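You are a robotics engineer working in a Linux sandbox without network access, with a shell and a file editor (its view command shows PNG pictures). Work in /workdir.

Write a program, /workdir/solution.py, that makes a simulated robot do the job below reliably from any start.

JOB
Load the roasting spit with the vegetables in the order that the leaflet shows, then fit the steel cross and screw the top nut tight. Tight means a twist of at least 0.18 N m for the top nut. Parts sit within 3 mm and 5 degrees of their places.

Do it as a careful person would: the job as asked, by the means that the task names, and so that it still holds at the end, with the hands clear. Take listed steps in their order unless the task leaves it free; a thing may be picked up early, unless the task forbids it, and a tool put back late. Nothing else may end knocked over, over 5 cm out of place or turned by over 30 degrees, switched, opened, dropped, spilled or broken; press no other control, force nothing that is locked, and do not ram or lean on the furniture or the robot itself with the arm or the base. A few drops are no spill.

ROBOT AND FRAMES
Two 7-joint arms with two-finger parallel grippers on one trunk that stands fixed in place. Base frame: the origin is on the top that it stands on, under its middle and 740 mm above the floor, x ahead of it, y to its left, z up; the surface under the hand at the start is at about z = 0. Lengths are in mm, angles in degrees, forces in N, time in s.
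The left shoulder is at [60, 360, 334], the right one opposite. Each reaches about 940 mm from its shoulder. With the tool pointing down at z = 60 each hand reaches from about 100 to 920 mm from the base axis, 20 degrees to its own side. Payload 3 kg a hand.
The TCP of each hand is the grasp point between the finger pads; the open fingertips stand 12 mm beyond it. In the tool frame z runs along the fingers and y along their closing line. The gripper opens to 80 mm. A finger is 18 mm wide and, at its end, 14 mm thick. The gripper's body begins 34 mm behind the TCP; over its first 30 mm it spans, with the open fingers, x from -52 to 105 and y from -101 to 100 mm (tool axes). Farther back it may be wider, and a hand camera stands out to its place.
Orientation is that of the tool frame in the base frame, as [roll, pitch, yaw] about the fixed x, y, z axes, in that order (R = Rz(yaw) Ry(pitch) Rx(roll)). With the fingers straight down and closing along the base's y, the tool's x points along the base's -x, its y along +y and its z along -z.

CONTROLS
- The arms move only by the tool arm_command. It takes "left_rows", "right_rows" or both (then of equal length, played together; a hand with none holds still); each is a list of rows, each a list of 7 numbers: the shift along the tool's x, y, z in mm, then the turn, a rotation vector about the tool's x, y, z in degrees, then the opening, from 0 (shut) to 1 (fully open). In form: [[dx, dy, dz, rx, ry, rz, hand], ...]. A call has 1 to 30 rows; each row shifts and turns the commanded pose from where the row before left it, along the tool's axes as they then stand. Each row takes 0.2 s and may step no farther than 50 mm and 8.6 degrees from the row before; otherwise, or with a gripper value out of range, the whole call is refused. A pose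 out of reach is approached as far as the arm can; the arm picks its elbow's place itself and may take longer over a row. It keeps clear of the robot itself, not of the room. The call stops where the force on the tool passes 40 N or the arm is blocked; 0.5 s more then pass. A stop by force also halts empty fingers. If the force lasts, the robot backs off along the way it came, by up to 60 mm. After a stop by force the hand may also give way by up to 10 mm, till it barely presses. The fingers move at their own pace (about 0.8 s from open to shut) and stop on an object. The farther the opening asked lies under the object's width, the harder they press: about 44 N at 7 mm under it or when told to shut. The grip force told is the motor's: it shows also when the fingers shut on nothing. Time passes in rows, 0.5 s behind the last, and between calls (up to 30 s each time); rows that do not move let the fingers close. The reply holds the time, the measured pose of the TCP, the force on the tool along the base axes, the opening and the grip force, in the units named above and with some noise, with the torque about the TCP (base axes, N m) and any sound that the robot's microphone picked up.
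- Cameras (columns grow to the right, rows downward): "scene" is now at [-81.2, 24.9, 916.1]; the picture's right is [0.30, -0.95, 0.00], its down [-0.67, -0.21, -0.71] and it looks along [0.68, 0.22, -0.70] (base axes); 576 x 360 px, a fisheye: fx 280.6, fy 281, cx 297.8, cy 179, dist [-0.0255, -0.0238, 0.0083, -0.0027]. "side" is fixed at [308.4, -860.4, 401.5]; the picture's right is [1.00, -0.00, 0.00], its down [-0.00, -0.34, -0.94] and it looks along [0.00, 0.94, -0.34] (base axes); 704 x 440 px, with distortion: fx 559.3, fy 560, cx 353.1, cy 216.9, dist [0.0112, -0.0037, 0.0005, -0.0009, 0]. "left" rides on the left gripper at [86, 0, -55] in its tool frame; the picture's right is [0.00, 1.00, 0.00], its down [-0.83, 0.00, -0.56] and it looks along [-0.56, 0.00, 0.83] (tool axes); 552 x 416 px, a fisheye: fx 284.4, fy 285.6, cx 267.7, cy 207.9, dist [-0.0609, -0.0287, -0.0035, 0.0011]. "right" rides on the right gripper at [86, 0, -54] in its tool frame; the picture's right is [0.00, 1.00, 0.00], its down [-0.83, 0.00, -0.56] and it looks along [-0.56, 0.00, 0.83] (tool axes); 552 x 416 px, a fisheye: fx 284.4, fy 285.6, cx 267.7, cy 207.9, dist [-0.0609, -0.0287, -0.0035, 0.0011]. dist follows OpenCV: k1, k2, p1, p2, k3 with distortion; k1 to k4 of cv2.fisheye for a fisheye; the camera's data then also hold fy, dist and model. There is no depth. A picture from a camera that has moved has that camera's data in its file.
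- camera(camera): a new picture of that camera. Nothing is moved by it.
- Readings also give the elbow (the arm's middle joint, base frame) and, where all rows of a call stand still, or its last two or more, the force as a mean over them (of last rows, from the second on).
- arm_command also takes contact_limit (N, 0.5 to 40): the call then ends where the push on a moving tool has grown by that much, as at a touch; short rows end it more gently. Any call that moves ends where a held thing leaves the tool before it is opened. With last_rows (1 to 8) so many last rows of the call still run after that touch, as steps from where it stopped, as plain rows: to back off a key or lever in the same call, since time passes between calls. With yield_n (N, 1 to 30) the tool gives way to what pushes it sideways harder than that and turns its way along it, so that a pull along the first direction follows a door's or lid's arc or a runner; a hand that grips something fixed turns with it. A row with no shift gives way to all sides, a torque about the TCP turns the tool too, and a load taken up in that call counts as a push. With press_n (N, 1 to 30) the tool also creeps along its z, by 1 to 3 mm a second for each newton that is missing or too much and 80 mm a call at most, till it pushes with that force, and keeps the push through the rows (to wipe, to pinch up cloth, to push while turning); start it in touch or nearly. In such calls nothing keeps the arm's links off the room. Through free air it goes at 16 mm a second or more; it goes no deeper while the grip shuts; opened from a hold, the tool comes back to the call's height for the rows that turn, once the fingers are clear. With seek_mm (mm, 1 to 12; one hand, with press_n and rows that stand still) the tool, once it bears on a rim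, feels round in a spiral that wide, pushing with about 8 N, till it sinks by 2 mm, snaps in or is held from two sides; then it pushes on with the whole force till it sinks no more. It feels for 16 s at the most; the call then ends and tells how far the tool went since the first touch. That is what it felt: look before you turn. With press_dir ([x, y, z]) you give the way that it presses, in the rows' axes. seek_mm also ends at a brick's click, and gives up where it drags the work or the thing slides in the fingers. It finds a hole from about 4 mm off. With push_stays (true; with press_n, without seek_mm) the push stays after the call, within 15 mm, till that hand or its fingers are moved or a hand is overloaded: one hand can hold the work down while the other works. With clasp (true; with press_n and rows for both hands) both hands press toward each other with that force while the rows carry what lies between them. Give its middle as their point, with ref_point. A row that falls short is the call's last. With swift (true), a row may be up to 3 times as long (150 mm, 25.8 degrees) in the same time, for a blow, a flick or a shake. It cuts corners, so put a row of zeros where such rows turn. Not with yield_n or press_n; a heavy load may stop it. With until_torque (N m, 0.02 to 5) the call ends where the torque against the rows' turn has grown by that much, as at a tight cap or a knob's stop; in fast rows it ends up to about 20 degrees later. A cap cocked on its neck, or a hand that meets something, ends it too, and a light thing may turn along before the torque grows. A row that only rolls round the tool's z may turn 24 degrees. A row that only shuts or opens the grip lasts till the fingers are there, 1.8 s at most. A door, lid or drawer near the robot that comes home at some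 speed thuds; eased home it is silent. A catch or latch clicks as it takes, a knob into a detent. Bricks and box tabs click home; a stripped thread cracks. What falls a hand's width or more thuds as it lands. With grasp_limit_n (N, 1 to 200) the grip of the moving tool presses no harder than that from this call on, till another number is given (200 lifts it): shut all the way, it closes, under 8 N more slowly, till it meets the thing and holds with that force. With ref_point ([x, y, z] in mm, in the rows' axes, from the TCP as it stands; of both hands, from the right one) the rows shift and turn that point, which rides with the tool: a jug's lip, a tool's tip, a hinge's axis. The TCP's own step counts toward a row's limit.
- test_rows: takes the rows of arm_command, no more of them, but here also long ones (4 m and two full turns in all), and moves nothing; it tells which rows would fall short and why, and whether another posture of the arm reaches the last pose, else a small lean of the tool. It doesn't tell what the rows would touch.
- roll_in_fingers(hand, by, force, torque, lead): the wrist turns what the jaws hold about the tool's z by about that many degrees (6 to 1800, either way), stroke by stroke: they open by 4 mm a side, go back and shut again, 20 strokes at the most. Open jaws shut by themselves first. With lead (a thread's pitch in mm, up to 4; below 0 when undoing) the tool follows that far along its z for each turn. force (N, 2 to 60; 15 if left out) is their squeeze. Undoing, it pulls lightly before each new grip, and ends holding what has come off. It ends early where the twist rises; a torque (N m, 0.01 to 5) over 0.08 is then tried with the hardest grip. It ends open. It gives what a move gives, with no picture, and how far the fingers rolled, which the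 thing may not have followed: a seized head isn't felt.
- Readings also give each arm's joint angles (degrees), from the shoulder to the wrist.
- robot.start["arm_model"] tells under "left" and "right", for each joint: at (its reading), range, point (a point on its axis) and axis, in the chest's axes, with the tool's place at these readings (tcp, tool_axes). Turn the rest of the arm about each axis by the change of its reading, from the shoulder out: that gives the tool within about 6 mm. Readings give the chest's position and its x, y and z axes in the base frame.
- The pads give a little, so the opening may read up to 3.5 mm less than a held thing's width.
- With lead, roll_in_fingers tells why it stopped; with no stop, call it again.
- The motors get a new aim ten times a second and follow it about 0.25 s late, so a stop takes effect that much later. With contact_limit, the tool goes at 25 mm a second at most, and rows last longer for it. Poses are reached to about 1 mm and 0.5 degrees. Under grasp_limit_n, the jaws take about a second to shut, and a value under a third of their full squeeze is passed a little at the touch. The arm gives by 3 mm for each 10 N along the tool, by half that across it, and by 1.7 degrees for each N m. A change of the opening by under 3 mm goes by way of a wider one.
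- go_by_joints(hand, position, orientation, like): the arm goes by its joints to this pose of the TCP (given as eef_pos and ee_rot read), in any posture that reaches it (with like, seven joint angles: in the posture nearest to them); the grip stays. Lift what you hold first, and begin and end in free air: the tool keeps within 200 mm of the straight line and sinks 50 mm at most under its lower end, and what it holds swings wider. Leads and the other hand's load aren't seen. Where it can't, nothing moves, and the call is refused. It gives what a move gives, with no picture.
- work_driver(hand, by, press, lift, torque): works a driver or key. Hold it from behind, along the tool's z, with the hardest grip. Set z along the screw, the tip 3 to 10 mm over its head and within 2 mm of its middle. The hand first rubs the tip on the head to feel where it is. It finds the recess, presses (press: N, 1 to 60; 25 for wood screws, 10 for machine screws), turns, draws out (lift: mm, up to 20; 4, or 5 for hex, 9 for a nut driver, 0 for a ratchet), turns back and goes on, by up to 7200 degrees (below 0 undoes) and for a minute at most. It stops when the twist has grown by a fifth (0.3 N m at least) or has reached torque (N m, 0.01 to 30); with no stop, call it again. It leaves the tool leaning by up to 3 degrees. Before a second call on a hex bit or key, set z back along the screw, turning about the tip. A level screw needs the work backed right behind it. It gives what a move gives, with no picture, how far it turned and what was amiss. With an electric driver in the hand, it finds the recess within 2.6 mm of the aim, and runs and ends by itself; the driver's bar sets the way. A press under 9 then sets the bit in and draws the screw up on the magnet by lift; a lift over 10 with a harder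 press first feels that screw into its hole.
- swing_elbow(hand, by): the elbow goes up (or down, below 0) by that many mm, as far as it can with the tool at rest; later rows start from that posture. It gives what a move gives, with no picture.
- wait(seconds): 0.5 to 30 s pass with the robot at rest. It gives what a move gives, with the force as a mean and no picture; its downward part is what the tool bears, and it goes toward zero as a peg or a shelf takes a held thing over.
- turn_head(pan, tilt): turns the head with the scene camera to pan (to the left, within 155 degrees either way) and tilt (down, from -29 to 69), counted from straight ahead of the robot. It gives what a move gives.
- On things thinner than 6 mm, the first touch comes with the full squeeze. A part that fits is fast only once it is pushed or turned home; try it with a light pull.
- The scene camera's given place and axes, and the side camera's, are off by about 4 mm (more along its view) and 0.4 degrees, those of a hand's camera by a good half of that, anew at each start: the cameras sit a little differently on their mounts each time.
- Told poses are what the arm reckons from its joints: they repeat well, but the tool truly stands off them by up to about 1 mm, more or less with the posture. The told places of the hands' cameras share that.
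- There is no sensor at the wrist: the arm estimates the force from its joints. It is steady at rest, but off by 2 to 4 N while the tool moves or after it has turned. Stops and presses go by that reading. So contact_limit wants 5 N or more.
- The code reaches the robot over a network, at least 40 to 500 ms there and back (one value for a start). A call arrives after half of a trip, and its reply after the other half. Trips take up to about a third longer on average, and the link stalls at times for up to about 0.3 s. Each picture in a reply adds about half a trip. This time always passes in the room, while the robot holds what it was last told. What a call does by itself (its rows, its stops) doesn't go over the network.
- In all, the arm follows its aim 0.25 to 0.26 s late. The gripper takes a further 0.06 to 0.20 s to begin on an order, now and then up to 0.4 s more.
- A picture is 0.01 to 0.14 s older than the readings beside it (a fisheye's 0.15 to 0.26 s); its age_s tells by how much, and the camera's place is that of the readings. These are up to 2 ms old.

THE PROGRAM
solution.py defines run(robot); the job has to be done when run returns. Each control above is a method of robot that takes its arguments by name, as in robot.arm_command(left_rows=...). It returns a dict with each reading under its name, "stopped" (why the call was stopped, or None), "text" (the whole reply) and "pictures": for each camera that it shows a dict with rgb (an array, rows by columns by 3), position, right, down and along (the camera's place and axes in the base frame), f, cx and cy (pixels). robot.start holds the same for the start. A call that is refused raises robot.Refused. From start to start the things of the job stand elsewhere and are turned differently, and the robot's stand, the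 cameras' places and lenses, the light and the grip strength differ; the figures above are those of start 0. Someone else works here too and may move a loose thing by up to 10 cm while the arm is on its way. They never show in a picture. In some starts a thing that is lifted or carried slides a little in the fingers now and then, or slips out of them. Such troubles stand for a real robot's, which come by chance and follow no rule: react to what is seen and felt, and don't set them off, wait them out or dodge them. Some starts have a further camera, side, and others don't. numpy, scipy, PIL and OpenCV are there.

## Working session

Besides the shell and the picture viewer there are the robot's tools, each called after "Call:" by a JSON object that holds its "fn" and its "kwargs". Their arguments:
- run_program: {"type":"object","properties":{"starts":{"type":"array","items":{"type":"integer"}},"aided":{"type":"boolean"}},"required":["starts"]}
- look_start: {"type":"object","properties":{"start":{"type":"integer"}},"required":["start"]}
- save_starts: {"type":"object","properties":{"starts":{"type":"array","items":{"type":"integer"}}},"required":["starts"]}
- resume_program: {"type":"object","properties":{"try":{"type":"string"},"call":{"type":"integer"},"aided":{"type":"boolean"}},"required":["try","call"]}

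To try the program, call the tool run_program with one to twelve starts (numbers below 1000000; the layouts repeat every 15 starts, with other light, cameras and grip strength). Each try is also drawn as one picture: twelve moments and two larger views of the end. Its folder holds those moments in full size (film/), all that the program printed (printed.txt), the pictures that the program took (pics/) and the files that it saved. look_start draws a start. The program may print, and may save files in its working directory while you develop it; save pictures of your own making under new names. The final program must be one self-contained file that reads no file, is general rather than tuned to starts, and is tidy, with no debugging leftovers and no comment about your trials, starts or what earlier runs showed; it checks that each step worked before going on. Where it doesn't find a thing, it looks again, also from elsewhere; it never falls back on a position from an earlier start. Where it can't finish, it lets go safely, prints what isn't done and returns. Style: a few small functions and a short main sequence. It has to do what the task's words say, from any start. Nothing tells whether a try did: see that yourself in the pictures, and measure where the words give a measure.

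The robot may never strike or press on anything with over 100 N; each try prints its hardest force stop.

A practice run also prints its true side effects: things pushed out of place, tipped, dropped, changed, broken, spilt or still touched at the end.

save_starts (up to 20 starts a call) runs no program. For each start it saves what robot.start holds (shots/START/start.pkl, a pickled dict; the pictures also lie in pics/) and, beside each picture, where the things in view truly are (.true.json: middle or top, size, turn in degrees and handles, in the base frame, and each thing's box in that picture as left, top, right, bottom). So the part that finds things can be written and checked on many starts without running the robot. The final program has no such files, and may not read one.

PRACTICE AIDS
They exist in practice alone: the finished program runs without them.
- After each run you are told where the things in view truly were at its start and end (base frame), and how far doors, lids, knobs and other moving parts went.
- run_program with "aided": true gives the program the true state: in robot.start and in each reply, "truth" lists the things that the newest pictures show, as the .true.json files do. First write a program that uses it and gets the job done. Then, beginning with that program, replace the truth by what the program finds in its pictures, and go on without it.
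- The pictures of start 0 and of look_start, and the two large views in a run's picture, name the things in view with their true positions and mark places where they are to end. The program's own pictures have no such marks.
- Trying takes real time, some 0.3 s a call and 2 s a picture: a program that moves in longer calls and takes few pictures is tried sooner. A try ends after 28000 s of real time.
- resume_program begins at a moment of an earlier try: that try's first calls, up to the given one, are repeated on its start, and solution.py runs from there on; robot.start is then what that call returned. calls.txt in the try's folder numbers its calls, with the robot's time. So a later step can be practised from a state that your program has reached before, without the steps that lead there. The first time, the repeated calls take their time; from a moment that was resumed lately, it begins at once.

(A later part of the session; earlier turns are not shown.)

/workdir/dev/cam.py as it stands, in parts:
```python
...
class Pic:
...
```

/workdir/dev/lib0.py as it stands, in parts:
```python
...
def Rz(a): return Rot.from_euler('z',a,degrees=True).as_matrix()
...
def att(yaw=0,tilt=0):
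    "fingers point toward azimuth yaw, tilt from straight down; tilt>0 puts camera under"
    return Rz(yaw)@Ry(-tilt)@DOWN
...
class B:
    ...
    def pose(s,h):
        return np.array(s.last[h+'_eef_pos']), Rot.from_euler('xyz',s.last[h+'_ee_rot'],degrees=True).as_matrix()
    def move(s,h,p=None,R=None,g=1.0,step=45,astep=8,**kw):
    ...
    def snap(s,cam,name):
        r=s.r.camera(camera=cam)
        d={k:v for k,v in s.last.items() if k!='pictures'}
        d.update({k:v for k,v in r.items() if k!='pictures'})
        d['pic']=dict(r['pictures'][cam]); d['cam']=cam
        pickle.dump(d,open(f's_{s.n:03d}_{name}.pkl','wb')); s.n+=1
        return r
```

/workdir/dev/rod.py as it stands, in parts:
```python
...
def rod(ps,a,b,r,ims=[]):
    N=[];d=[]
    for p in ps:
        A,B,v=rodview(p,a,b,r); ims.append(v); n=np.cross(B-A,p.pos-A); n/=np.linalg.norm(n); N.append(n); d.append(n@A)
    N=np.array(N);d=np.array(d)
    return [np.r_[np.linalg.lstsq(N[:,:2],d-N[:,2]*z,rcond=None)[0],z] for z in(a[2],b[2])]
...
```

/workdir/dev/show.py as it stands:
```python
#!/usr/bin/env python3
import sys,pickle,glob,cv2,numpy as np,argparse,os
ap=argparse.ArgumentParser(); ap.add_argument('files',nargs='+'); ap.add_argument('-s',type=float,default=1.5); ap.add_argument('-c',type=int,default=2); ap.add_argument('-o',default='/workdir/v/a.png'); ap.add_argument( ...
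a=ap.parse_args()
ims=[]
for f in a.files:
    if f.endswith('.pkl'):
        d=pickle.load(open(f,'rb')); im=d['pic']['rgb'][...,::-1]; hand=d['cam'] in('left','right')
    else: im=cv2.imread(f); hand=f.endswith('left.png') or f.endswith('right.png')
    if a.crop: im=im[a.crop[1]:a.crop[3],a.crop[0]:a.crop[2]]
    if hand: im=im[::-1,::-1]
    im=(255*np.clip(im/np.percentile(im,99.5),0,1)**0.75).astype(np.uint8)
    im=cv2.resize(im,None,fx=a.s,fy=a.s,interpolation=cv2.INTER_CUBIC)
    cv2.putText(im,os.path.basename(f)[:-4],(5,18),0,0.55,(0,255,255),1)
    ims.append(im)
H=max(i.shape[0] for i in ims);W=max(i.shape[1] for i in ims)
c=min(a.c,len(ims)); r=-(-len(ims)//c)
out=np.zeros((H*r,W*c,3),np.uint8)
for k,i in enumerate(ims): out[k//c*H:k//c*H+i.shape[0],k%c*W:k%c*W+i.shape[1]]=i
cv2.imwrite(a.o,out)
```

View /workdir/v/a.png

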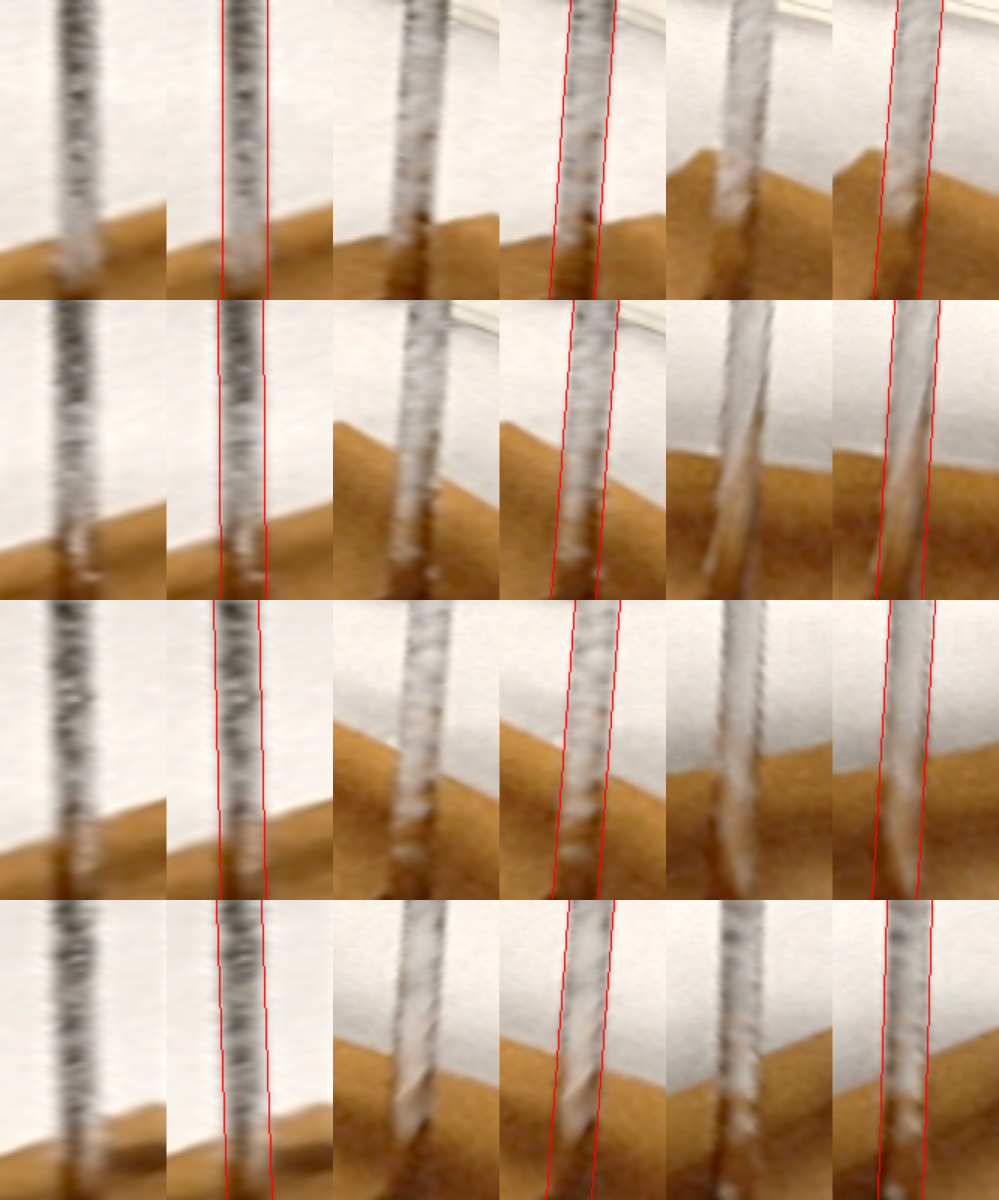

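```bash
cd /workdir; cat > dev/e3.py <<'E'
C0=np.array([-0.73,0.16,0.34,-0.23,0.24,-0.12])
def truth(r,*names):
    for t in r.get('truth',[]):
        if t['name'] in names or not names: print('   T',t['name'],t['centre'],t['tilt'],t['foot_top_z'])
def pic(b,name,h='right'):
    b.last=b.r.wait(seconds=0.5)
    r=b.snap(h,name); p=Pic(r['pictures'][h],C0); p.r=r
    t,R=b.pose(h); p.pos=p.pos-np.array([0.05,0.72,0.2]); return p
def fine(b,p,R,g,**kw):
    b.move('right',p,R,g,**kw)
    for i in range(2):
        if np.linalg.norm(b.pose('right')[0]-p)>0.3: b.move('right',p,R,g)
def grip(b,g,**kw):
    b.last=b.r.arm_command(right_rows=[[0,0,0,0,0,0,g]],**kw); print('grip',b.last['right_gripper_width'],b.last['right_grasp_force'],b.last['right_force'],b.pose('right')[0],b.last['clock'],[k+': '+str(v) for k,v in b.last.items() if k not in b.r.start and 'allow' not in k])
PAN=np.array([282.2,-10.35])
SOCK=[PAN+58*np.array([np.cos(a),np.sin(a)]) for a in np.radians(-0.73+45+90*np.arange(4))]
def run(robot):
    b=B(robot); h='right'
    b.move('left',[450,450,300]); b.move(h,[450,0,300])
    for i in range(3): grip(b,1)
    b.move(h,[428,-394,260],att(0),g=.6)
    fine(b,[428,-394.7,162],att(0),.6)
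    pic(b,'sl'); grip(b,0); pic(b,'sl')
    b.move(h,[428,-394.7,330],att(0),0); truth(pic(b,'sl').r,'post sleeve'); b.snap('side','sl')
    fine(b,[*PAN,312],att(45),0); truth(pic(b,'sl').r,'post sleeve'); b.snap('side','sl')
    b.move(h,[*PAN,280],att(45),0,contact_limit=6)
    b.move(h,[*PAN,146],att(45),0,contact_limit=6)
    grip(b,.5); b.move(h,[*PAN,230],att(45),.5); truth(pic(b,'sl').r,'post sleeve','spit pan')
    for k,s in zip((0,1,3,2),[(424.0,-229.7),(425.6,-269.6),(427.3,-309.8),(428.7,-349.9)]):
        b.move(h,[*s,220],att(0),.3)
        fine(b,[*s,141],att(0,-1.2),.3); grip(b,0); pic(b,'sk')
        b.move(h,[s[0]-2.1,s[1]+2.1,143],att(0),0)
        b.move(h,[s[0]-2.1,s[1]+2.1,330],att(0),0); truth(pic(b,'sk').r,'skewer')
        b.move(h,[*SOCK[k],330],att(0),0)
        fine(b,[*SOCK[k],178],att(0),0); truth(pic(b,'sk').r,'skewer'); b.snap('side','sk')
        b.move(h,[*SOCK[k],146],att(0),0,contact_limit=6,step=3)
        grip(b,.3); b.move(h,[*SOCK[k],220],att(0),.3); truth(pic(b,'sk').r,'skewer')
    ps=[]
    for yaw in (0,90,180):
        R=att(yaw); b.move(h,np.r_[PAN,215]-Rz(yaw)@[50,0,0],R,1); ps.append(pic(b,'tips'))
    for s in SOCK:
        a,t=rod(ps,[*s,45],[*s,158],3); print('lean',a[:2]-s,t[:2]-s)
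E
(cat dev/lib0.py; sed -n '/^class Pic/,/^def grid/p' dev/cam.py | head -n -1; sed -n '/^def rodview/,/^if __name/p' dev/rod.py | head -n -1) > dev/lib1.py; cat dev/lib1.py dev/e3.py > solution.py
```

```text
(no output)
```

Call:
{"fn": "run_program", "kwargs": {"starts": [0], "aided": true}}

```text
start 0: the program ran to its end; ended at 143 s after 128 calls; force stops 0; side effects: none; picture: runs/004_start0/film.png
truly, at the start (base frame, mm): spit pan middle [282.0, -10.0, 88.0], turned -91.0 degrees; post sleeve middle [427.0, -395.0, 101.0], turned -88.0 degrees; skewer middle [423.0, -229.0, 81.0], turned -88.0 degrees; new potato middle [190.0, 220.0, 27.0], turned -108.0 degrees; carrot chunk middle [259.0, 194.0, 22.0], turned -108.0 degrees; red onion middle [329.0, 168.0, 25.0], turned -108.0 degrees; skewer middle [424.0, -269.0, 81.0], turned -88.0 degrees; red onion middle [347.0, 242.0, 25.0], turned -28.0 degrees; carrot chunk middle [278.0, 268.0, 22.0], turned -28.0 degrees; new potato middle [208.0, 294.0, 27.0], turned -28.0 degrees; skewer middle [425.0, -309.0, 81.0], turned -88.0 degrees; new potato middle [238.0, 365.0, 27.0], turned 52.0 degrees; carrot chunk middle [307.0, 338.0, 22.0], turned 52.0 degrees; red onion middle [376.0, 312.0, 25.0], turned 52.0 degrees; skewer middle [427.0, -349.0, 81.0], turned -88.0 degrees; red onion middle [395.0, 386.0, 25.0], turned 132.0 degrees
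truly, at the end (base frame, mm): spit pan middle [282.0, -10.0, 88.0], turned -91.0 degrees; post sleeve middle [282.0, -10.0, 79.0], turned -43.0 degrees; skewer middle [324.0, 30.0, 87.0], turned -87.0 degrees; new potato middle [190.0, 220.0, 27.0], turned -108.0 degrees; carrot chunk middle [259.0, 194.0, 22.0], turned -108.0 degrees; red onion middle [329.0, 168.0, 25.0], turned -108.0 degrees; skewer middle [242.0, 31.0, 87.0], turned -88.0 degrees; red onion middle [347.0, 242.0, 25.0], turned -28.0 degrees; carrot chunk middle [278.0, 268.0, 22.0], turned -28.0 degrees; new potato middle [208.0, 294.0, 27.0], turned -28.0 degrees; skewer middle [321.0, -52.0, 87.0], turned -88.0 degrees; new potato middle [238.0, 365.0, 27.0], turned 52.0 degrees; carrot chunk middle [307.0, 338.0, 22.0], turned 52.0 degrees; red onion middle [376.0, 312.0, 25.0], turned 52.0 degrees; skewer middle [241.0, -52.0, 87.0], turned -87.0 degrees; red onion middle [395.0, 386.0, 25.0], turned 132.0 degrees
.8, 1.6] None t 116.3 real 3.8
   T skewer [324.0, 30.0, 87.0] 0 [12.0, 162.0]
   T skewer [242.0, 31.0, 87.0] 0 [12.0, 162.0]
   T skewer [321.0, -52.0, 87.0] 1 [12.0, 162.0]
   T skewer [424.0, -348.0, 271.0] 0 [196.0, 346.0]
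right move [240.67 -50.84 330.  ] err [ 0.13 -0.36 -1.4 ] ang 0.17 F [-0.8, -1.4, 2.8] w 5.1 q [23.5, -40.4, 33.0, 150.9, 22.5, 66.4, 40.3] None t 119.9 real 3.1
right move [240.67 -50.84 178.  ] err [ 0.13 -0.26  0.2 ] ang 0.10 F [-1.7, 0.1, 2.5] w 5.1 q [20.7, -21.4, 43.9, 162.1, 25.2, 36.4, 41.6] None t 121.4 real 2.5
right move [240.67 -50.84 178.  ] err [ 0.13 -0.16  0.4 ] ang 0.10 F [-0.4, -0.2, 2.2] w 5.1 q [20.7, -21.5, 43.9, 162.1, 25.2, 36.5, 41.6] None t 122.3 real 1.8
right move [240.67 -50.84 178.  ] err [ 0.13 -0.16  0.2 ] ang 0.40 F [-2.5, 0.7, 0.8] w 5.1 q [20.6, -21.5, 44.0, 162.1, 25.3, 36.4, 42.1] None t 123.2 real 1.0
   T skewer [324.0, 30.0, 87.0] 0 [12.0, 162.0]
   T skewer [242.0, 31.0, 87.0] 0 [12.0, 162.0]
   T skewer [321.0, -52.0, 87.0] 1 [12.0, 162.0]
   T skewer [240.0, -51.0, 118.0] 0 [43.0, 194.0]
right move [240.67 -50.84 146.  ] err [-0.37 -0.06  0.8 ] ang 0.10 F [1.6, 0.3, 0.3] w 5.1 q [17.6, -14.4, 47.2, 163.1, 22.2, 28.6, 44.2] stopped in row 11 (right hand): the force on the tool changed by as much as was asked; the commanded pose now lies on the row's line, as far along as the tool got t 128.0 real 5.6
grip 24.0 0.0 [1.5, -0.5, 0.2] [240.3 -50.9 146.7] 129.1 ['left_mean force: [1.39, -0.49, -0.63]', 'right_mean force: [1.5, -0.5, 0.35]']
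right move [240.67 -50.84 220.  ] err [-0.37  0.44 -0.1 ] ang 0.17 F [2.2, -0.1, -0.7] w 24.0 q [22.9, -28.9, 40.2, 160.1, 25.8, 45.7, 40.7] None t 130.1 real 1.1
   T skewer [324.0, 30.0, 87.0] 0 [12.0, 162.0]
   T skewer [242.0, 31.0, 87.0] 0 [12.0, 162.0]
   T skewer [321.0, -52.0, 87.0] 1 [12.0, 162.0]
   T skewer [241.0, -52.0, 87.0] 1 [12.0, 162.0]
right move [232.2  -10.35 215.  ] err [ 0.1  -0.45  0.2 ] ang 0.20 F [1.9, -0.1, 0.1] w 79.9 q [20.7, -22.5, 45.5, 155.0, 23.1, 43.7, 46.7] None t 133.1 real 1.2
right move [282.2  -60.35 215.  ] err [0.6  0.05 0.2 ] ang 0.54 F [0.1, -5.6, 1.4] w 79.9 q [33.2, -20.7, 21.5, 158.5, 11.9, 41.6, -45.9] None t 137.5 real 2.4
right move [332.2  -10.35 215.  ] err [-0.2   0.25 -0.5 ] ang 0.54 F [-1.5, -5.5, -0.2] w 79.9 q [41.4, -7.4, 10.9, 146.4, 1.6, 41.0, -129.3] None t 142.0 real 2.8
lean [-2.48  0.47] [ 4.63 -0.5 ]
lean [ 0.05 -0.21] [-0.77 -0.08]
lean [-0.25 -0.55] [ 0.63 -1.91]
lean [-0.88 -0.22] [-2.5  -0.44]
```

```bash
cd /workdir; R=runs/004_start0; cut -c1-230 $R/printed.txt | sed 's/ q \[[^]]*\]//' | head -90; ls $R | tr '\n' ' '; dev/show.py $R/s_00[01246789]*.pkl $R/s_011*  -s 1.1 -c 3 -o v/a.png; dev/show.py $R/s_*tips.pkl $R/s_025* -s 1.6 -o v/b.png
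```

```text
left move [450. 450. 300.] err [ 0.  -0.3 -0.1] ang 0.14 F [1.2, -1.4, -1.9] w 79.9 None t 1.0 real 0.9
right move [450.   0. 300.] err [-0.4  0.2 -0.2] ang 0.14 F [1.3, 2.2, -2.4] w 79.9 None t 2.4 real 1.1
grip 79.9 0.0 [2.3, 1.0, -0.8] [449.8   0.5 299.6] 3.3 ['left_mean force: [0.54, -1.14, -1.34]', 'right_mean force: [2.46, 0.95, -1.3]']
grip 79.9 0.1 [2.2, 0.9, -0.6] [449.8   0.5 299.6] 4.1 ['left_mean force: [0.5, -1.08, -1.27]', 'right_mean force: [2.18, 0.97, -0.66]']
grip 79.9 0.1 [2.3, 1.4, -0.4] [449.8   0.5 299.6] 5.0 ['left_mean force: [0.51, -1.03, -1.22]', 'right_mean force: [2.19, 1.23, -0.5]']
right move [ 428. -394.  260.] err [0.  0.3 0.2] ang 0.33 F [-0.3, 1.2, -0.7] w 48.1 None t 7.7 real 2.8
right move [ 428.  -394.7  162. ] err [ 0.4 -0.7  0.1] ang 0.45 F [0.5, 2.0, -0.5] w 48.1 None t 8.9 real 1.0
right move [ 428.  -394.7  162. ] err [-0.1  0.1  0. ] ang 0.30 F [0.3, 1.5, -1.6] w 48.1 None t 9.8 real 0.7
grip 17.3 44.0 [1.1, 1.7, -1.4] [ 427.9 -394.7  162. ] 12.7 ['left_mean force: [0.49, -1.26, -1.18]', 'right_mean force: [1.05, 1.68, -1.38]']
right move [ 428.  -394.7  330. ] err [ 0.1 -0.4  0.1] ang 0.22 F [0.5, 1.3, -1.4] w 17.3 None t 15.6 real 2.2
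   T post sleeve [427.0, -395.0, 270.0] 0 [202.0, 337.0]
right move [282.2  -10.35 312.  ] err [-0.7   0.35 -0.3 ] ang 0.32 F [0.6, -0.6, -0.6] w 17.3 None t 20.0 real 3.8
right move [282.2  -10.35 312.  ] err [ 0.6  -0.35  0.6 ] ang 0.37 F [-1.2, -0.9, -0.8] w 17.3 None t 20.8 real 1.1
right move [282.2  -10.35 312.  ] err [ 0.4   0.65 -0.5 ] ang 0.30 F [1.4, -0.7, -2.3] w 17.3 None t 21.7 real 1.1
   T post sleeve [282.0, -11.0, 251.0] 0 [184.0, 319.0]
right move [282.2  -10.35 280.  ] err [-0.1   0.45 -0.4 ] ang 0.49 F [-2.7, -0.6, -0.7] w 17.3 None t 25.2 real 3.7
right move [282.2  -10.35 146.  ] err [ 0.    0.05 81.4 ] ang 0.54 F [1.1, 3.1, -0.5] w 17.3 stopped in row 2 (right hand): the force on the tool changed by as much as was asked; the co
grip 40.5 0.1 [-0.3, 1.9, 0.0] [282.1 -10.1 228.5] 29.5 ['left_mean force: [-0.22, -1.12, -1.0]', 'right_mean force: [0.28, 2.17, -0.21]', 'heard: thud']
right move [282.2  -10.35 230.  ] err [-0.4  -0.65 -0.8 ] ang 0.36 F [0.2, 1.4, 0.5] w 40.5 None t 30.4 real 0.8
   T spit pan [282.0, -10.0, 88.0] 0 [0.0, 176.0]
   T post sleeve [282.0, -10.0, 79.0] 0 [12.0, 147.0]
right move [ 424.  -229.7  220. ] err [0.1 0.  0.4] ang 0.20 F [1.4, 5.2, 1.7] w 24.3 None t 33.6 real 1.7
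right move [ 424.  -229.7  141. ] err [ 0.4 -0.2  0.8] ang 0.46 F [1.6, 3.6, 2.5] w 24.3 None t 34.7 real 1.7
right move [ 424.  -229.7  141. ] err [ 0.6  0.1 -0.7] ang 0.10 F [1.0, 3.2, 1.4] w 24.3 None t 35.5 real 0.7
right move [ 424.  -229.7  141. ] err [-0.3 -0.4  0.5] ang 0.10 F [2.7, 3.5, 0.1] w 24.3 None t 36.4 real 0.8
grip 5.1 43.9 [0.9, 3.6, 0.0] [ 423.7 -229.7  141.4] 37.7 ['left_mean force: [-0.46, -1.41, -0.99]', 'right_mean force: [1.35, 4.0, 0.13]']
right move [ 421.9 -227.6  143. ] err [-0.2  0.5 -0.7] ang 0.52 F [0.6, 2.2, 0.2] w 5.1 None t 39.9 real 1.5
right move [ 421.9 -227.6  330. ] err [-0.4 -0.8  0.3] ang 0.22 F [2.2, 2.9, 0.2] w 5.1 None t 41.6 real 2.3
   T skewer [422.0, -229.0, 270.0] 0 [195.0, 345.0]
   T skewer [425.0, -269.0, 81.0] 2 [6.0, 156.0]
   T skewer [426.0, -309.0, 81.0] 2 [6.0, 156.0]
   T skewer [427.0, -349.0, 81.0] 2 [6.0, 156.0]
right move [323.73  30.14 330.  ] err [ 0.27  1.06 -0.2 ] ang 0.22 F [2.5, 1.7, 0.0] w 5.1 None t 45.2 real 2.9
right move [323.73  30.14 178.  ] err [ 0.17 -0.94  0.9 ] ang 0.37 F [0.5, 4.0, -0.7] w 5.1 None t 46.7 real 3.0
right move [323.73  30.14 178.  ] err [-0.03  0.66 -0.8 ] ang 0.32 F [1.3, 3.5, 0.1] w 5.1 None t 47.5 real 1.1
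right move [323.73  30.14 178.  ] err [ 0.17 -0.64  0.2 ] ang 0.49 F [2.1, 4.6, 0.8] w 5.1 None t 48.4 real 1.0
   T skewer [325.0, 29.0, 118.0] 0 [43.0, 193.0]
   T skewer [425.0, -269.0, 81.0] 2 [6.0, 156.0]
   T skewer [426.0, -309.0, 81.0] 2 [6.0, 156.0]
   T skewer [427.0, -349.0, 81.0] 2 [6.0, 156.0]
right move [323.73  30.14 146.  ] err [-0.03  0.66  1.2 ] ang 0.30 F [-1.3, -0.2, 4.4] w 5.1 None t 52.9 real 4.4
grip 24.0 0.2 [-1.1, -1.5, 0.2] [323.7  30.5 146.2] 54.0 ['left_mean force: [0.1, -0.81, -1.05]', 'right_mean force: [-1.27, -0.84, 1.54]']
right move [323.73  30.14 220.  ] err [0.07 0.76 0.4 ] ang 0.36 F [-0.5, -0.2, -0.5] w 24.0 None t 55.0 real 1.7
   T skewer [324.0, 30.0, 87.0] 0 [12.0, 162.0]
   T skewer [425.0, -269.0, 81.0] 2 [6.0, 156.0]
   T skewer [426.0, -309.0, 81.0] 2 [6.0, 156.0]
   T skewer [427.0, -349.0, 81.0] 2 [6.0, 156.0]
right move [ 425.6 -269.6  220. ] err [ 0.5  0.4 -1.1] ang 0.10 F [-1.2, -0.1, 1.2] w 24.0 None t 58.8 real 2.3
right move [ 425.6 -269.6  141. ] err [ 0.1 -0.2  0.2] ang 0.22 F [0.3, 0.1, 2.6] w 24.0 None t 59.9 real 1.7
grip 5.1 43.7 [0.7, 0.9, 1.3] [ 425.7 -269.6  141.3] 61.1 ['left_mean force: [0.62, -0.88, -1.32]', 'right_mean force: [0.95, 0.71, 1.86]']
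right move [ 423.5 -267.5  143. ] err [0.6 0.1 0.3] ang 0.10 F [-0.6, 1.0, 0.8] w 5.1 None t 63.4 real 1.3
right move [ 423.5 -267.5  330. ] err [-0.1  0.2 -0.7] ang 0.14 F [0.2, 1.4, -0.1] w 5.1 None t 65.0 real 2.6
   T skewer [324.0, 30.0, 87.0] 0 [12.0, 162.0]
   T skewer [424.0, -268.0, 269.0] 0 [194.0, 344.0]
   T skewer [425.0, -309.0, 81.0] 1 [6.0, 156.0]
   T skewer [427.0, -349.0, 81.0] 2 [6.0, 156.0]
right move [241.71  31.18 330.  ] err [-1.71 -1.48  0.4 ] ang 0.32 F [-0.9, 0.5, 0.2] w 5.1 None t 68.7 real 3.8
right move [241.71  31.18 178.  ] err [-0.41  0.82  0.9 ] ang 0.14 F [-0.6, 0.9, 0.5] w 5.1 None t 70.2 real 2.4
right move [241.71  31.18 178.  ] err [ 1.19  0.22 -0.4 ] ang 0.30 F [-1.5, -0.3, 0.2] w 5.1 None t 71.0 real 2.0
right move [241.71  31.18 178.  ] err [-0.11 -0.08 -0.7 ] ang 0.30 F [-0.4, 0.8, 0.3] w 5.1 None t 71.9 real 1.2
   T skewer [324.0, 30.0, 87.0] 0 [12.0, 162.0]
   T skewer [242.0, 31.0, 117.0] 0 [42.0, 192.0]
   T skewer [425.0, -309.0, 81.0] 1 [6.0, 156.0]
   T skewer [427.0, -349.0, 81.0] 2 [6.0, 156.0]
right move [241.71  31.18 146.  ] err [-0.51 -0.28  1.2 ] ang 0.22 F [0.8, -1.5, 0.2] w 5.1 stopped in row 11 (right hand): the force on the tool changed by as much as was asked; the co
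grip 24.0 0.1 [0.6, -2.3, -0.9] [241.1  30.9 147.1] 77.8 ['left_mean force: [0.79, -1.22, -0.58]', 'right_mean force: [0.68, -2.11, -0.26]']
right move [241.71  31.18 220.  ] err [-0.21  0.62  0.7 ] ang 0.25 F [2.6, -1.0, -0.7] w 24.0 None t 78.8 real 1.4
   T skewer [324.0, 30.0, 87.0] 0 [12.0, 162.0]
   T skewer [242.0, 31.0, 87.0] 0 [12.0, 162.0]
   T skewer [425.0, -309.0, 81.0] 1 [6.0, 156.0]
   T skewer [427.0, -349.0, 81.0] 2 [6.0, 156.0]
right move [ 427.3 -309.8  220. ] err [-1.8 -1.9  0.4] ang 0.20 F [1.0, -0.1, -0.3] w 24.0 None t 82.8 real 2.5
right move [ 427.3 -309.8  141. ] err [-0.2  0.4  0.4] ang 0.28 F [0.6, -2.4, 1.4] w 24.0 None t 83.9 real 1.7
right move [ 427.3 -309.8  141. ] err [-0.3  0.2 -0.5] ang 0.22 F [0.9, -2.8, -0.9] w 24.0 None t 84.7 real 0.9
right move [ 427.3 -309.8  141. ] err [1.  0.  0.2] ang 0.32 F [1.3, -0.2, 0.2] w 24.0 None t 85.5 real 0.8
grip 5.1 44.0 [3.1, 0.0, 2.1] [ 428.1 -309.5  140.9] 86.8 ['left_mean force: [0.22, -1.31, -0.95]', 'right_mean force: [2.26, -0.13, 1.87]']
right move [ 425.2 -307.7  143. ] err [ 0.4 -0.6  0.6] ang 0.47 F [2.2, -0.5, -0.9] w 5.1 None t 89.0 real 1.5
right move [ 425.2 -307.7  330. ] err [-1.9  1.  -0.7] ang 0.41 F [-1.2, -3.0, -1.0] w 5.1 None t 90.9 real 2.9
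   T skewer [324.0, 30.0, 87.0] 0 [12.0, 162.0]
   T skewer [242.0, 31.0, 87.0] 0 [12.0, 162.0]
   T skewer [421.0, -307.0, 269.0] 1 [194.0, 344.0]
   T skewer [425.0, -350.0, 81.0] 2 [6.0, 156.0]
right move [322.69 -51.88 330.  ] err [-0.69  0.18  0.8 ] ang 0.25 F [1.2, -2.9, -0.3] w 5.1 None t 94.3 real 3.3
right move [322.69 -51.88 178.  ] err [0.51 0.38 0.7 ] ang 0.32 F [0.7, -2.1, -1.1] w 5.1 None t 95.7 real 3.0
right move [322.69 -51.88 178.  ] err [ 0.41 -0.72 -0.7 ] ang 0.20 F [0.3, -1.5, -0.5] w 5.1 None t 96.6 real 1.2
right move [322.69 -51.88 178.  ] err [-0.09  0.68  0.2 ] ang 0.33 F [0.9, -0.7, -1.6] w 5.1 None t 97.4 real 1.2
   T skewer [324.0, 30.0, 87.0] 0 [12.0, 162.0]
   T skewer [242.0, 31.0, 87.0] 0 [12.0, 162.0]
   T skewer [320.0, -51.0, 118.0] 0 [43.0, 193.0]
   T skewer [425.0, -350.0, 81.0] 2 [6.0, 156.0]
calls.txt film film.png pics printed.txt s_000_sl.pkl s_001_sl.pkl s_002_sl.pkl s_003_sl.pkl s_004_sl.pkl s_005_sl.pkl s_006_sl.pkl s_007_sk.pkl s_008_sk.pkl s_009_sk.pkl s_010_sk.pkl s_011_sk.pkl s_012_sk.pkl s_013_sk.pkl s_014_sk.pkl s_015_sk.pkl s_016_sk.pkl s_017_sk.pkl s_018_sk.pkl s_019_sk.pkl s_020_sk.pkl s_021_sk.pkl s_022_sk.pkl s_023_sk.pkl s_024_sk.pkl s_025_sk.pkl s_026_sk.pkl s_027_tips.pkl s_028_tips.pkl s_029_tips.pkl solution.py 
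```

View /workdir/v/a.png

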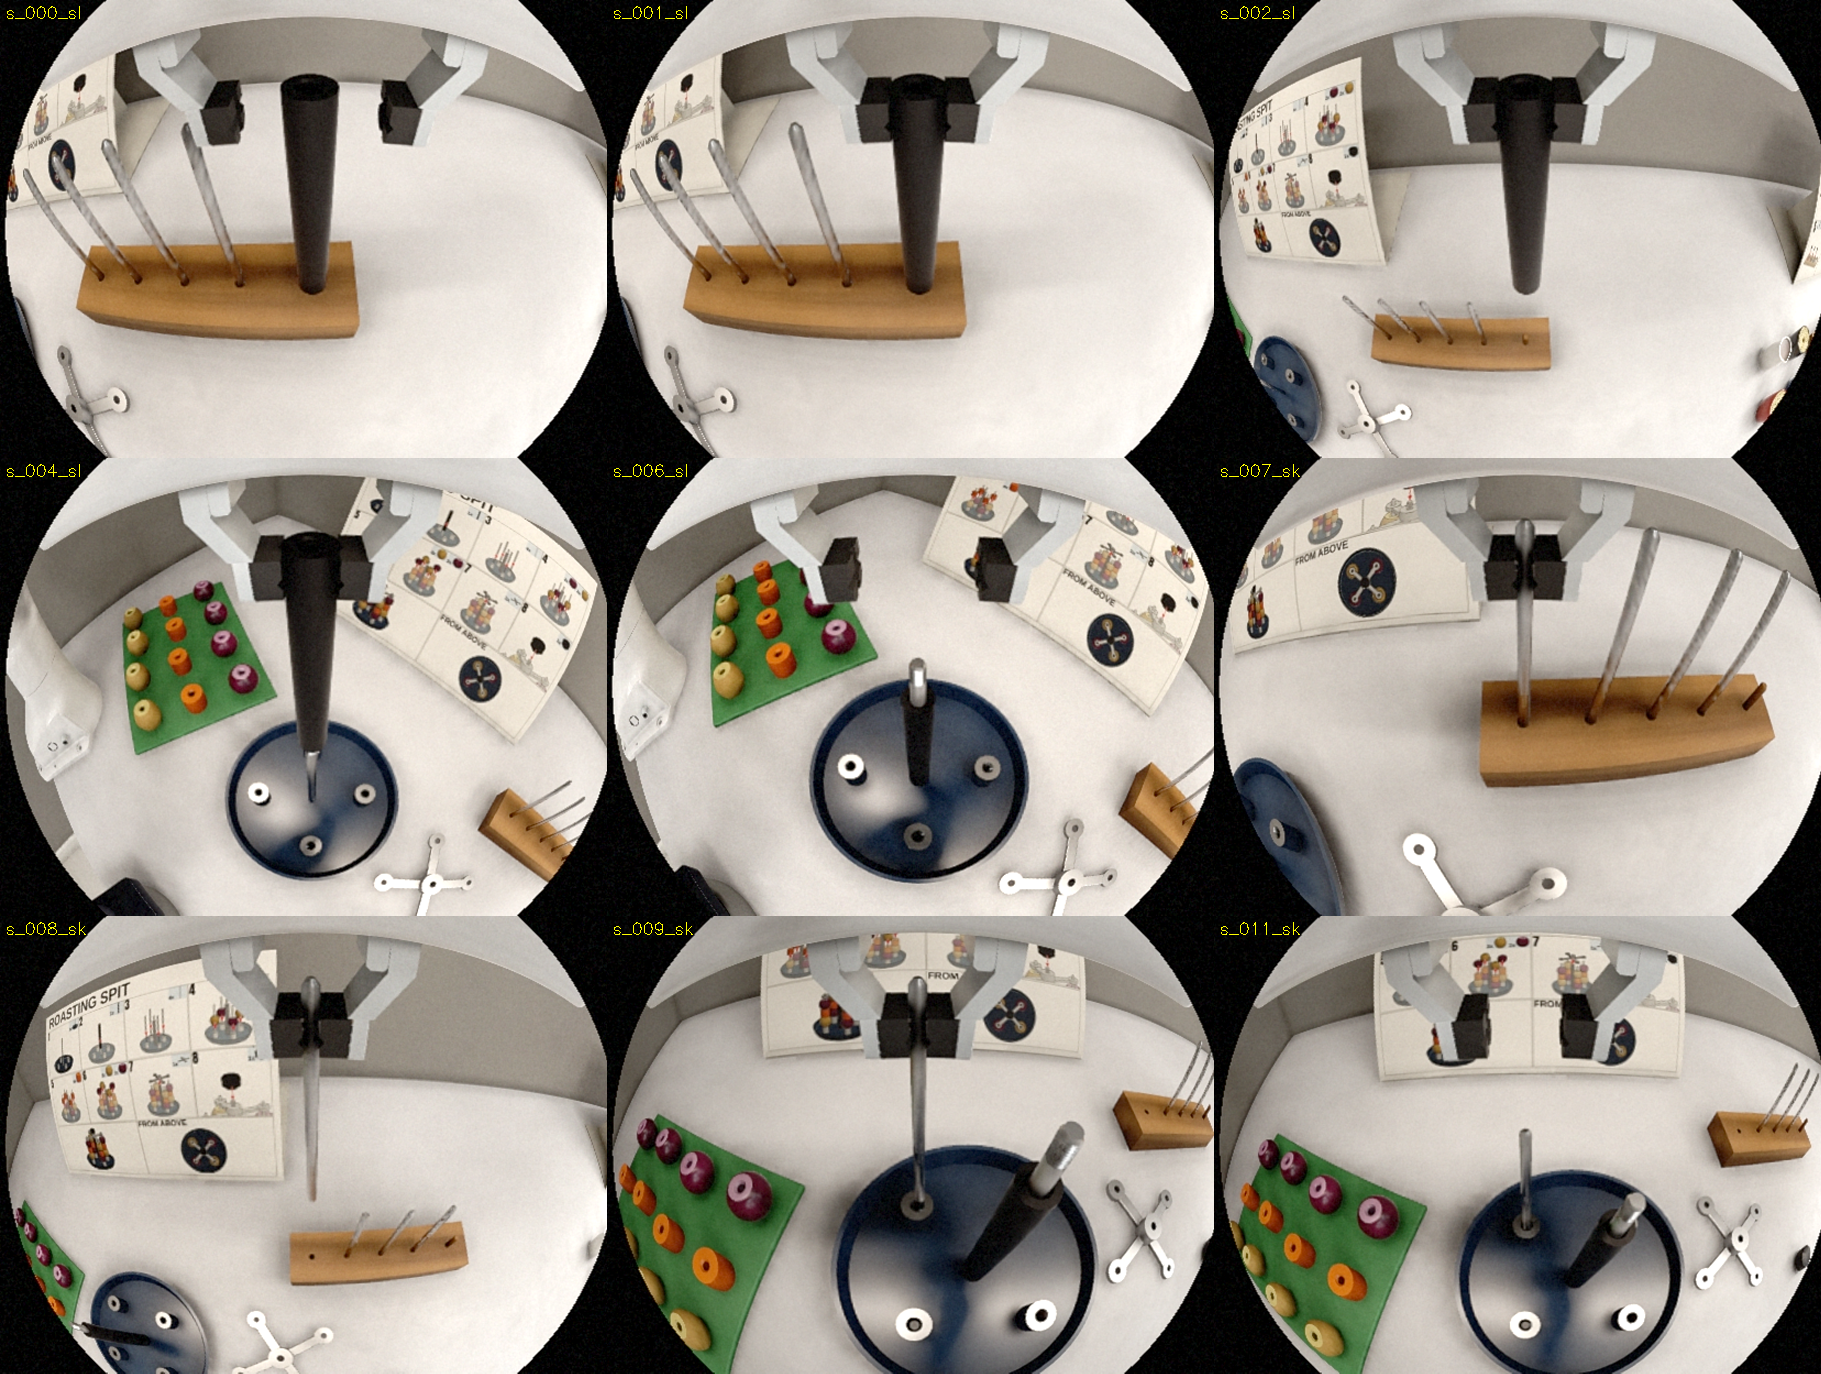

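View /workdir/v/b.png

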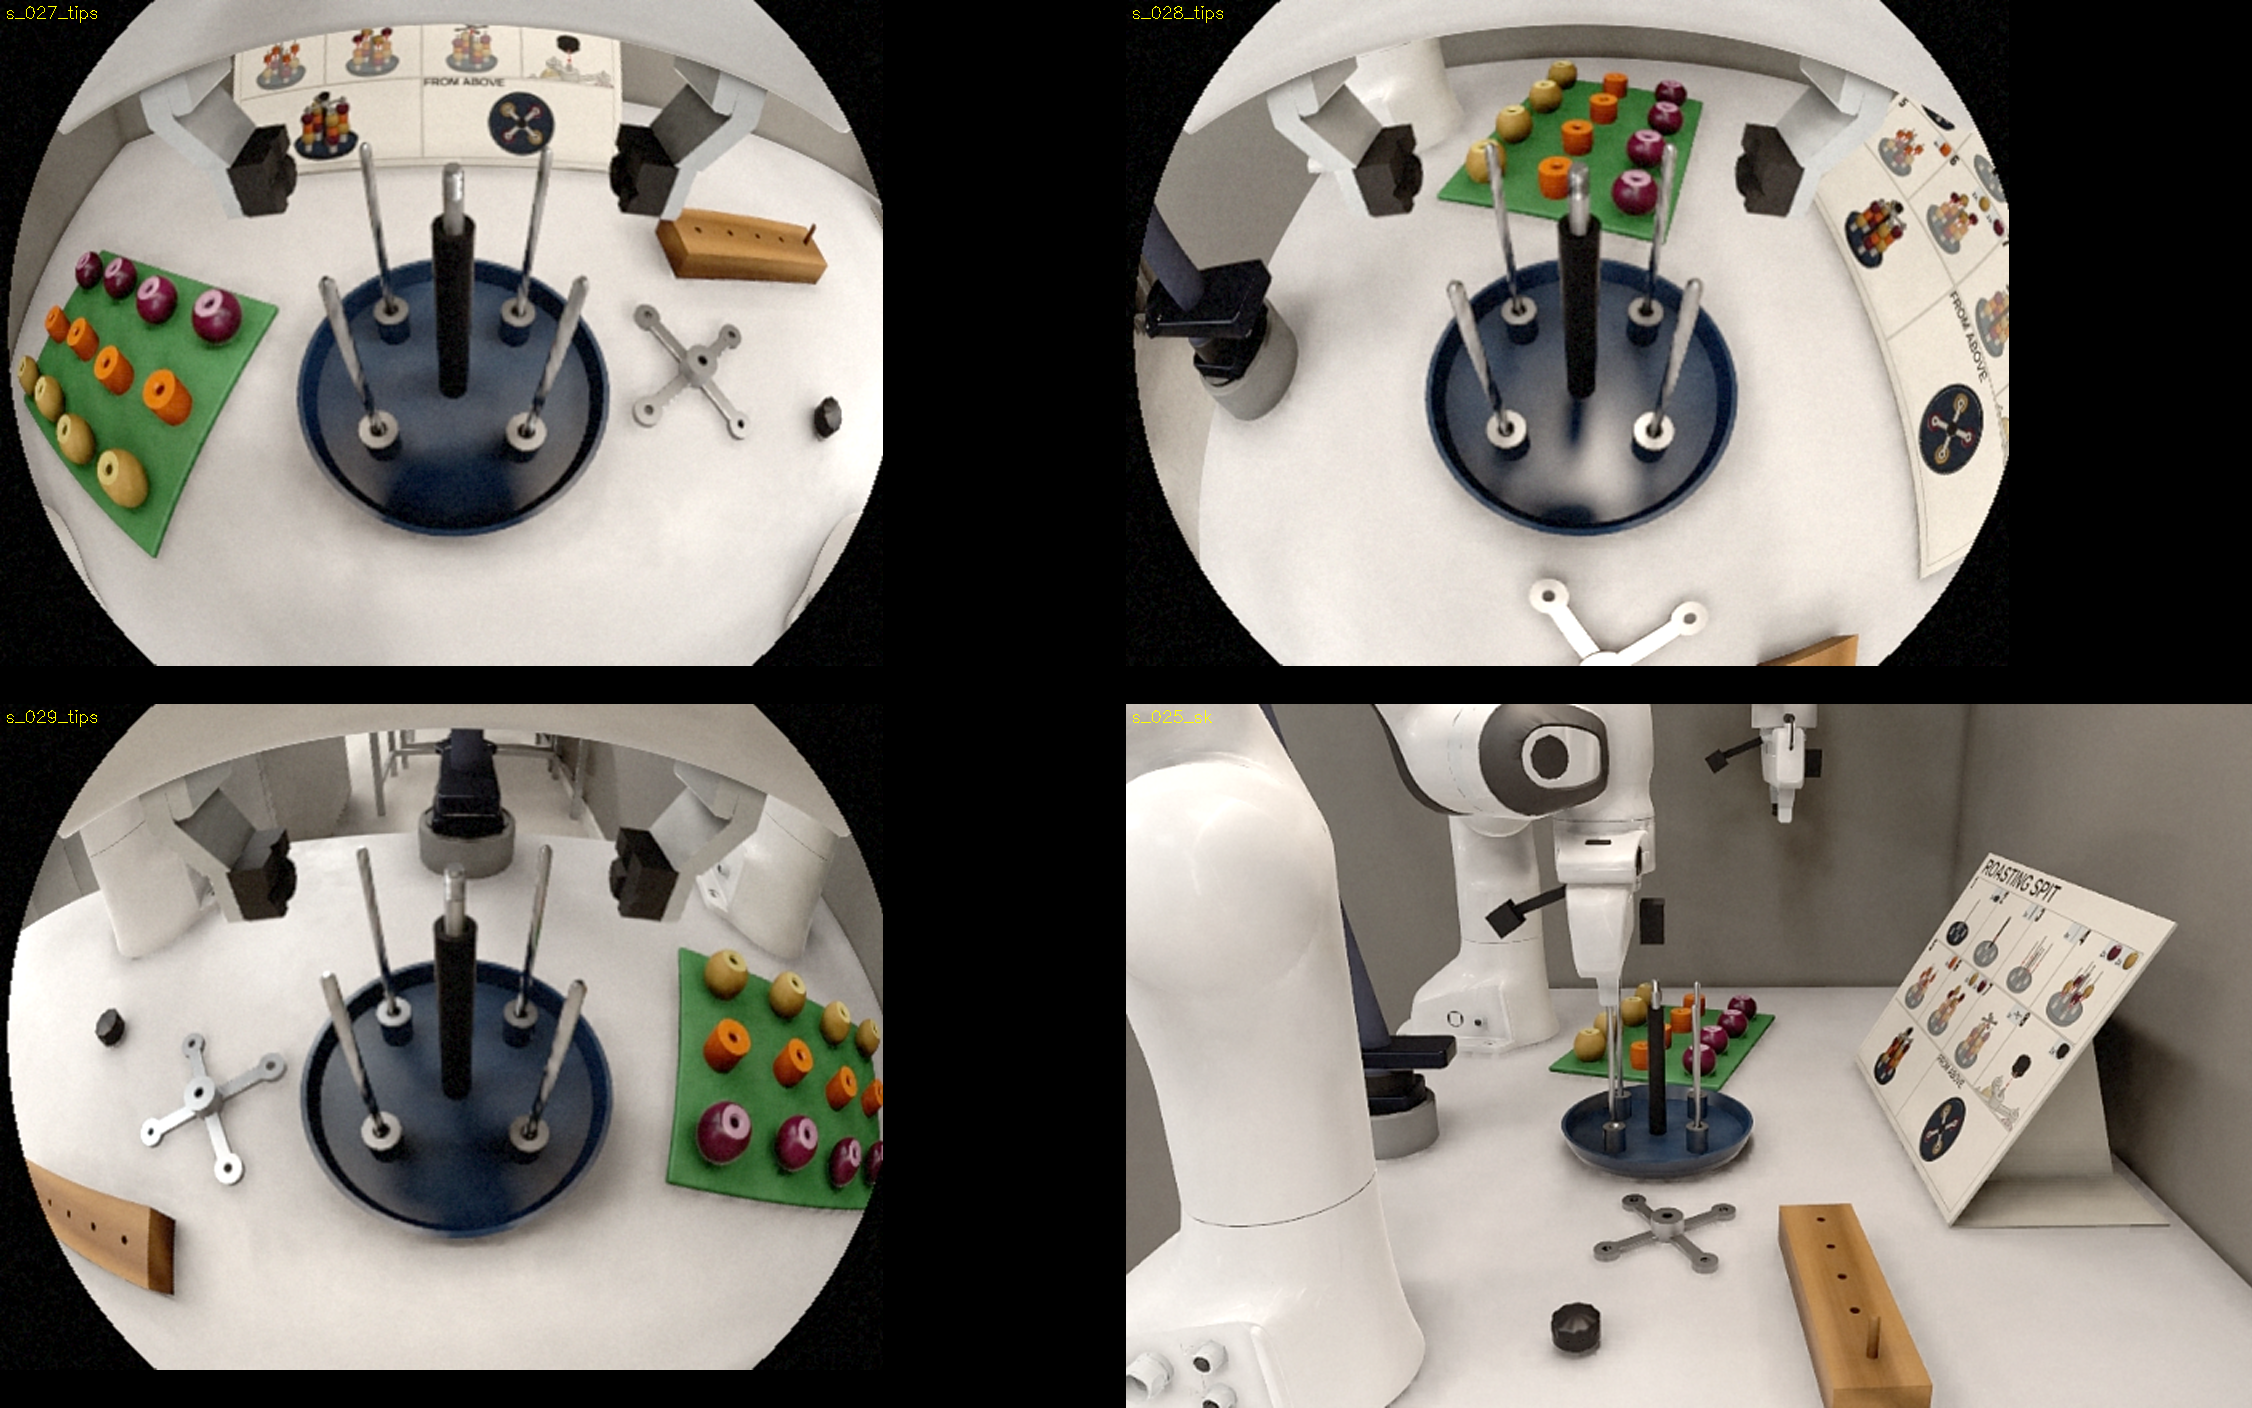

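```bash
cd /workdir; sed -n '1,/^SOCK/p' dev/e3.py >> dev/lib1.py; cat > dev/e4.py <<'E'
class B2(B):
    def __init__(s,r):
        super().__init__(r); s.cmd={h:s.pose(h) for h in('left','right')}
    def move(s,h,p=None,R=None,g=1.0,step=45,astep=8,**kw):
        p0,R0=s.cmd[h]
        p=p0 if p is None else np.array(p,float); R=R0 if R is None else R
        rv=Rot.from_matrix(R0.T@R).as_rotvec(degrees=True)
        n=int(max(1,np.ceil(np.linalg.norm(p-p0)/step),np.ceil(np.linalg.norm(rv)/astep)))
        rows=[];Rc=R0
        for i in range(n):
            rows.append([*map(float,Rc.T@(p-p0)/n),*map(float,rv/n),g]); Rc=Rc@Rot.from_rotvec(rv/n,degrees=True).as_matrix()
        for i in range(0,n,30):
            s.last=s.r.arm_command(**{h+'_rows':rows[i:i+30]},**kw)
            if s.last['stopped']: break
        p1,R1=s.pose(h)
        s.cmd[h]=(p,R)
        if s.last['stopped']:
            d=(p-p0)/np.linalg.norm(p-p0); s.cmd[h]=(p0+d*(d@(p1-p0)),R)
        print(h,'move',p,'err',p1-p,'ang',Rot.from_matrix(R1@R.T).as_rotvec(degrees=True),'F',s.last[h+'_force'],'w',s.last[h+'_gripper_width'],(s.last['stopped'] or '')[:60],'t',s.last['clock'],s.last.get('heard',''))
        return s.last
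E
cat dev/e4.py >> dev/lib1.py; cat > dev/e4.py <<'E'
def run(robot):
    b=B2(robot); h='right'
    lean=[(0,0),(-.7,0),(.6,-1.9),(-2.5,-.4)]
    for (x,y,z),k in [((329,168,25),0),((190,220,27),1),((347,242,25),2),((208,294,27),3),((259,194,22),0),((278,268,22),3),((238,365,27),0)]:
        yaw=[225,-45,45,135][k]; yaw={225:180,-45:0}.get(yaw,yaw)
        b.move(h,[x,y,215],att(70),.8); b.move(h,[x,y,z+3],att(70),.8)
        grip(b,0); b.move(h,[x,y,215],att(70),0); pic(b,'veg')
        s=SOCK[k]+lean[k]
        b.move(h,[*s,215],att(yaw),0); b.move(h,[*s,190],att(yaw),0); r=pic(b,'veg').r; print([ (t['name'],t['centre'],t['tilt']) for t in r['truth'] if t['centre'][2]>150 or t['name']=='skewer'])
        b.move(h,[*s,170],None,0,step=3,contact_limit=8)
        if b.last['stopped']: b.move(h,[*s,215],None,0); return
        b.move(h,[*s,131],None,0,step=5,contact_limit=10)
        grip(b,.7); b.move(h,[*s,215],None,.7); r=pic(b,'veg').r
        print([ (t['name'],t['centre'],t['tilt']) for t in r['truth'] if t['centre'][2]>40])
E
cat dev/lib1.py dev/e4.py > solution.py
```

```text
(no output)
```

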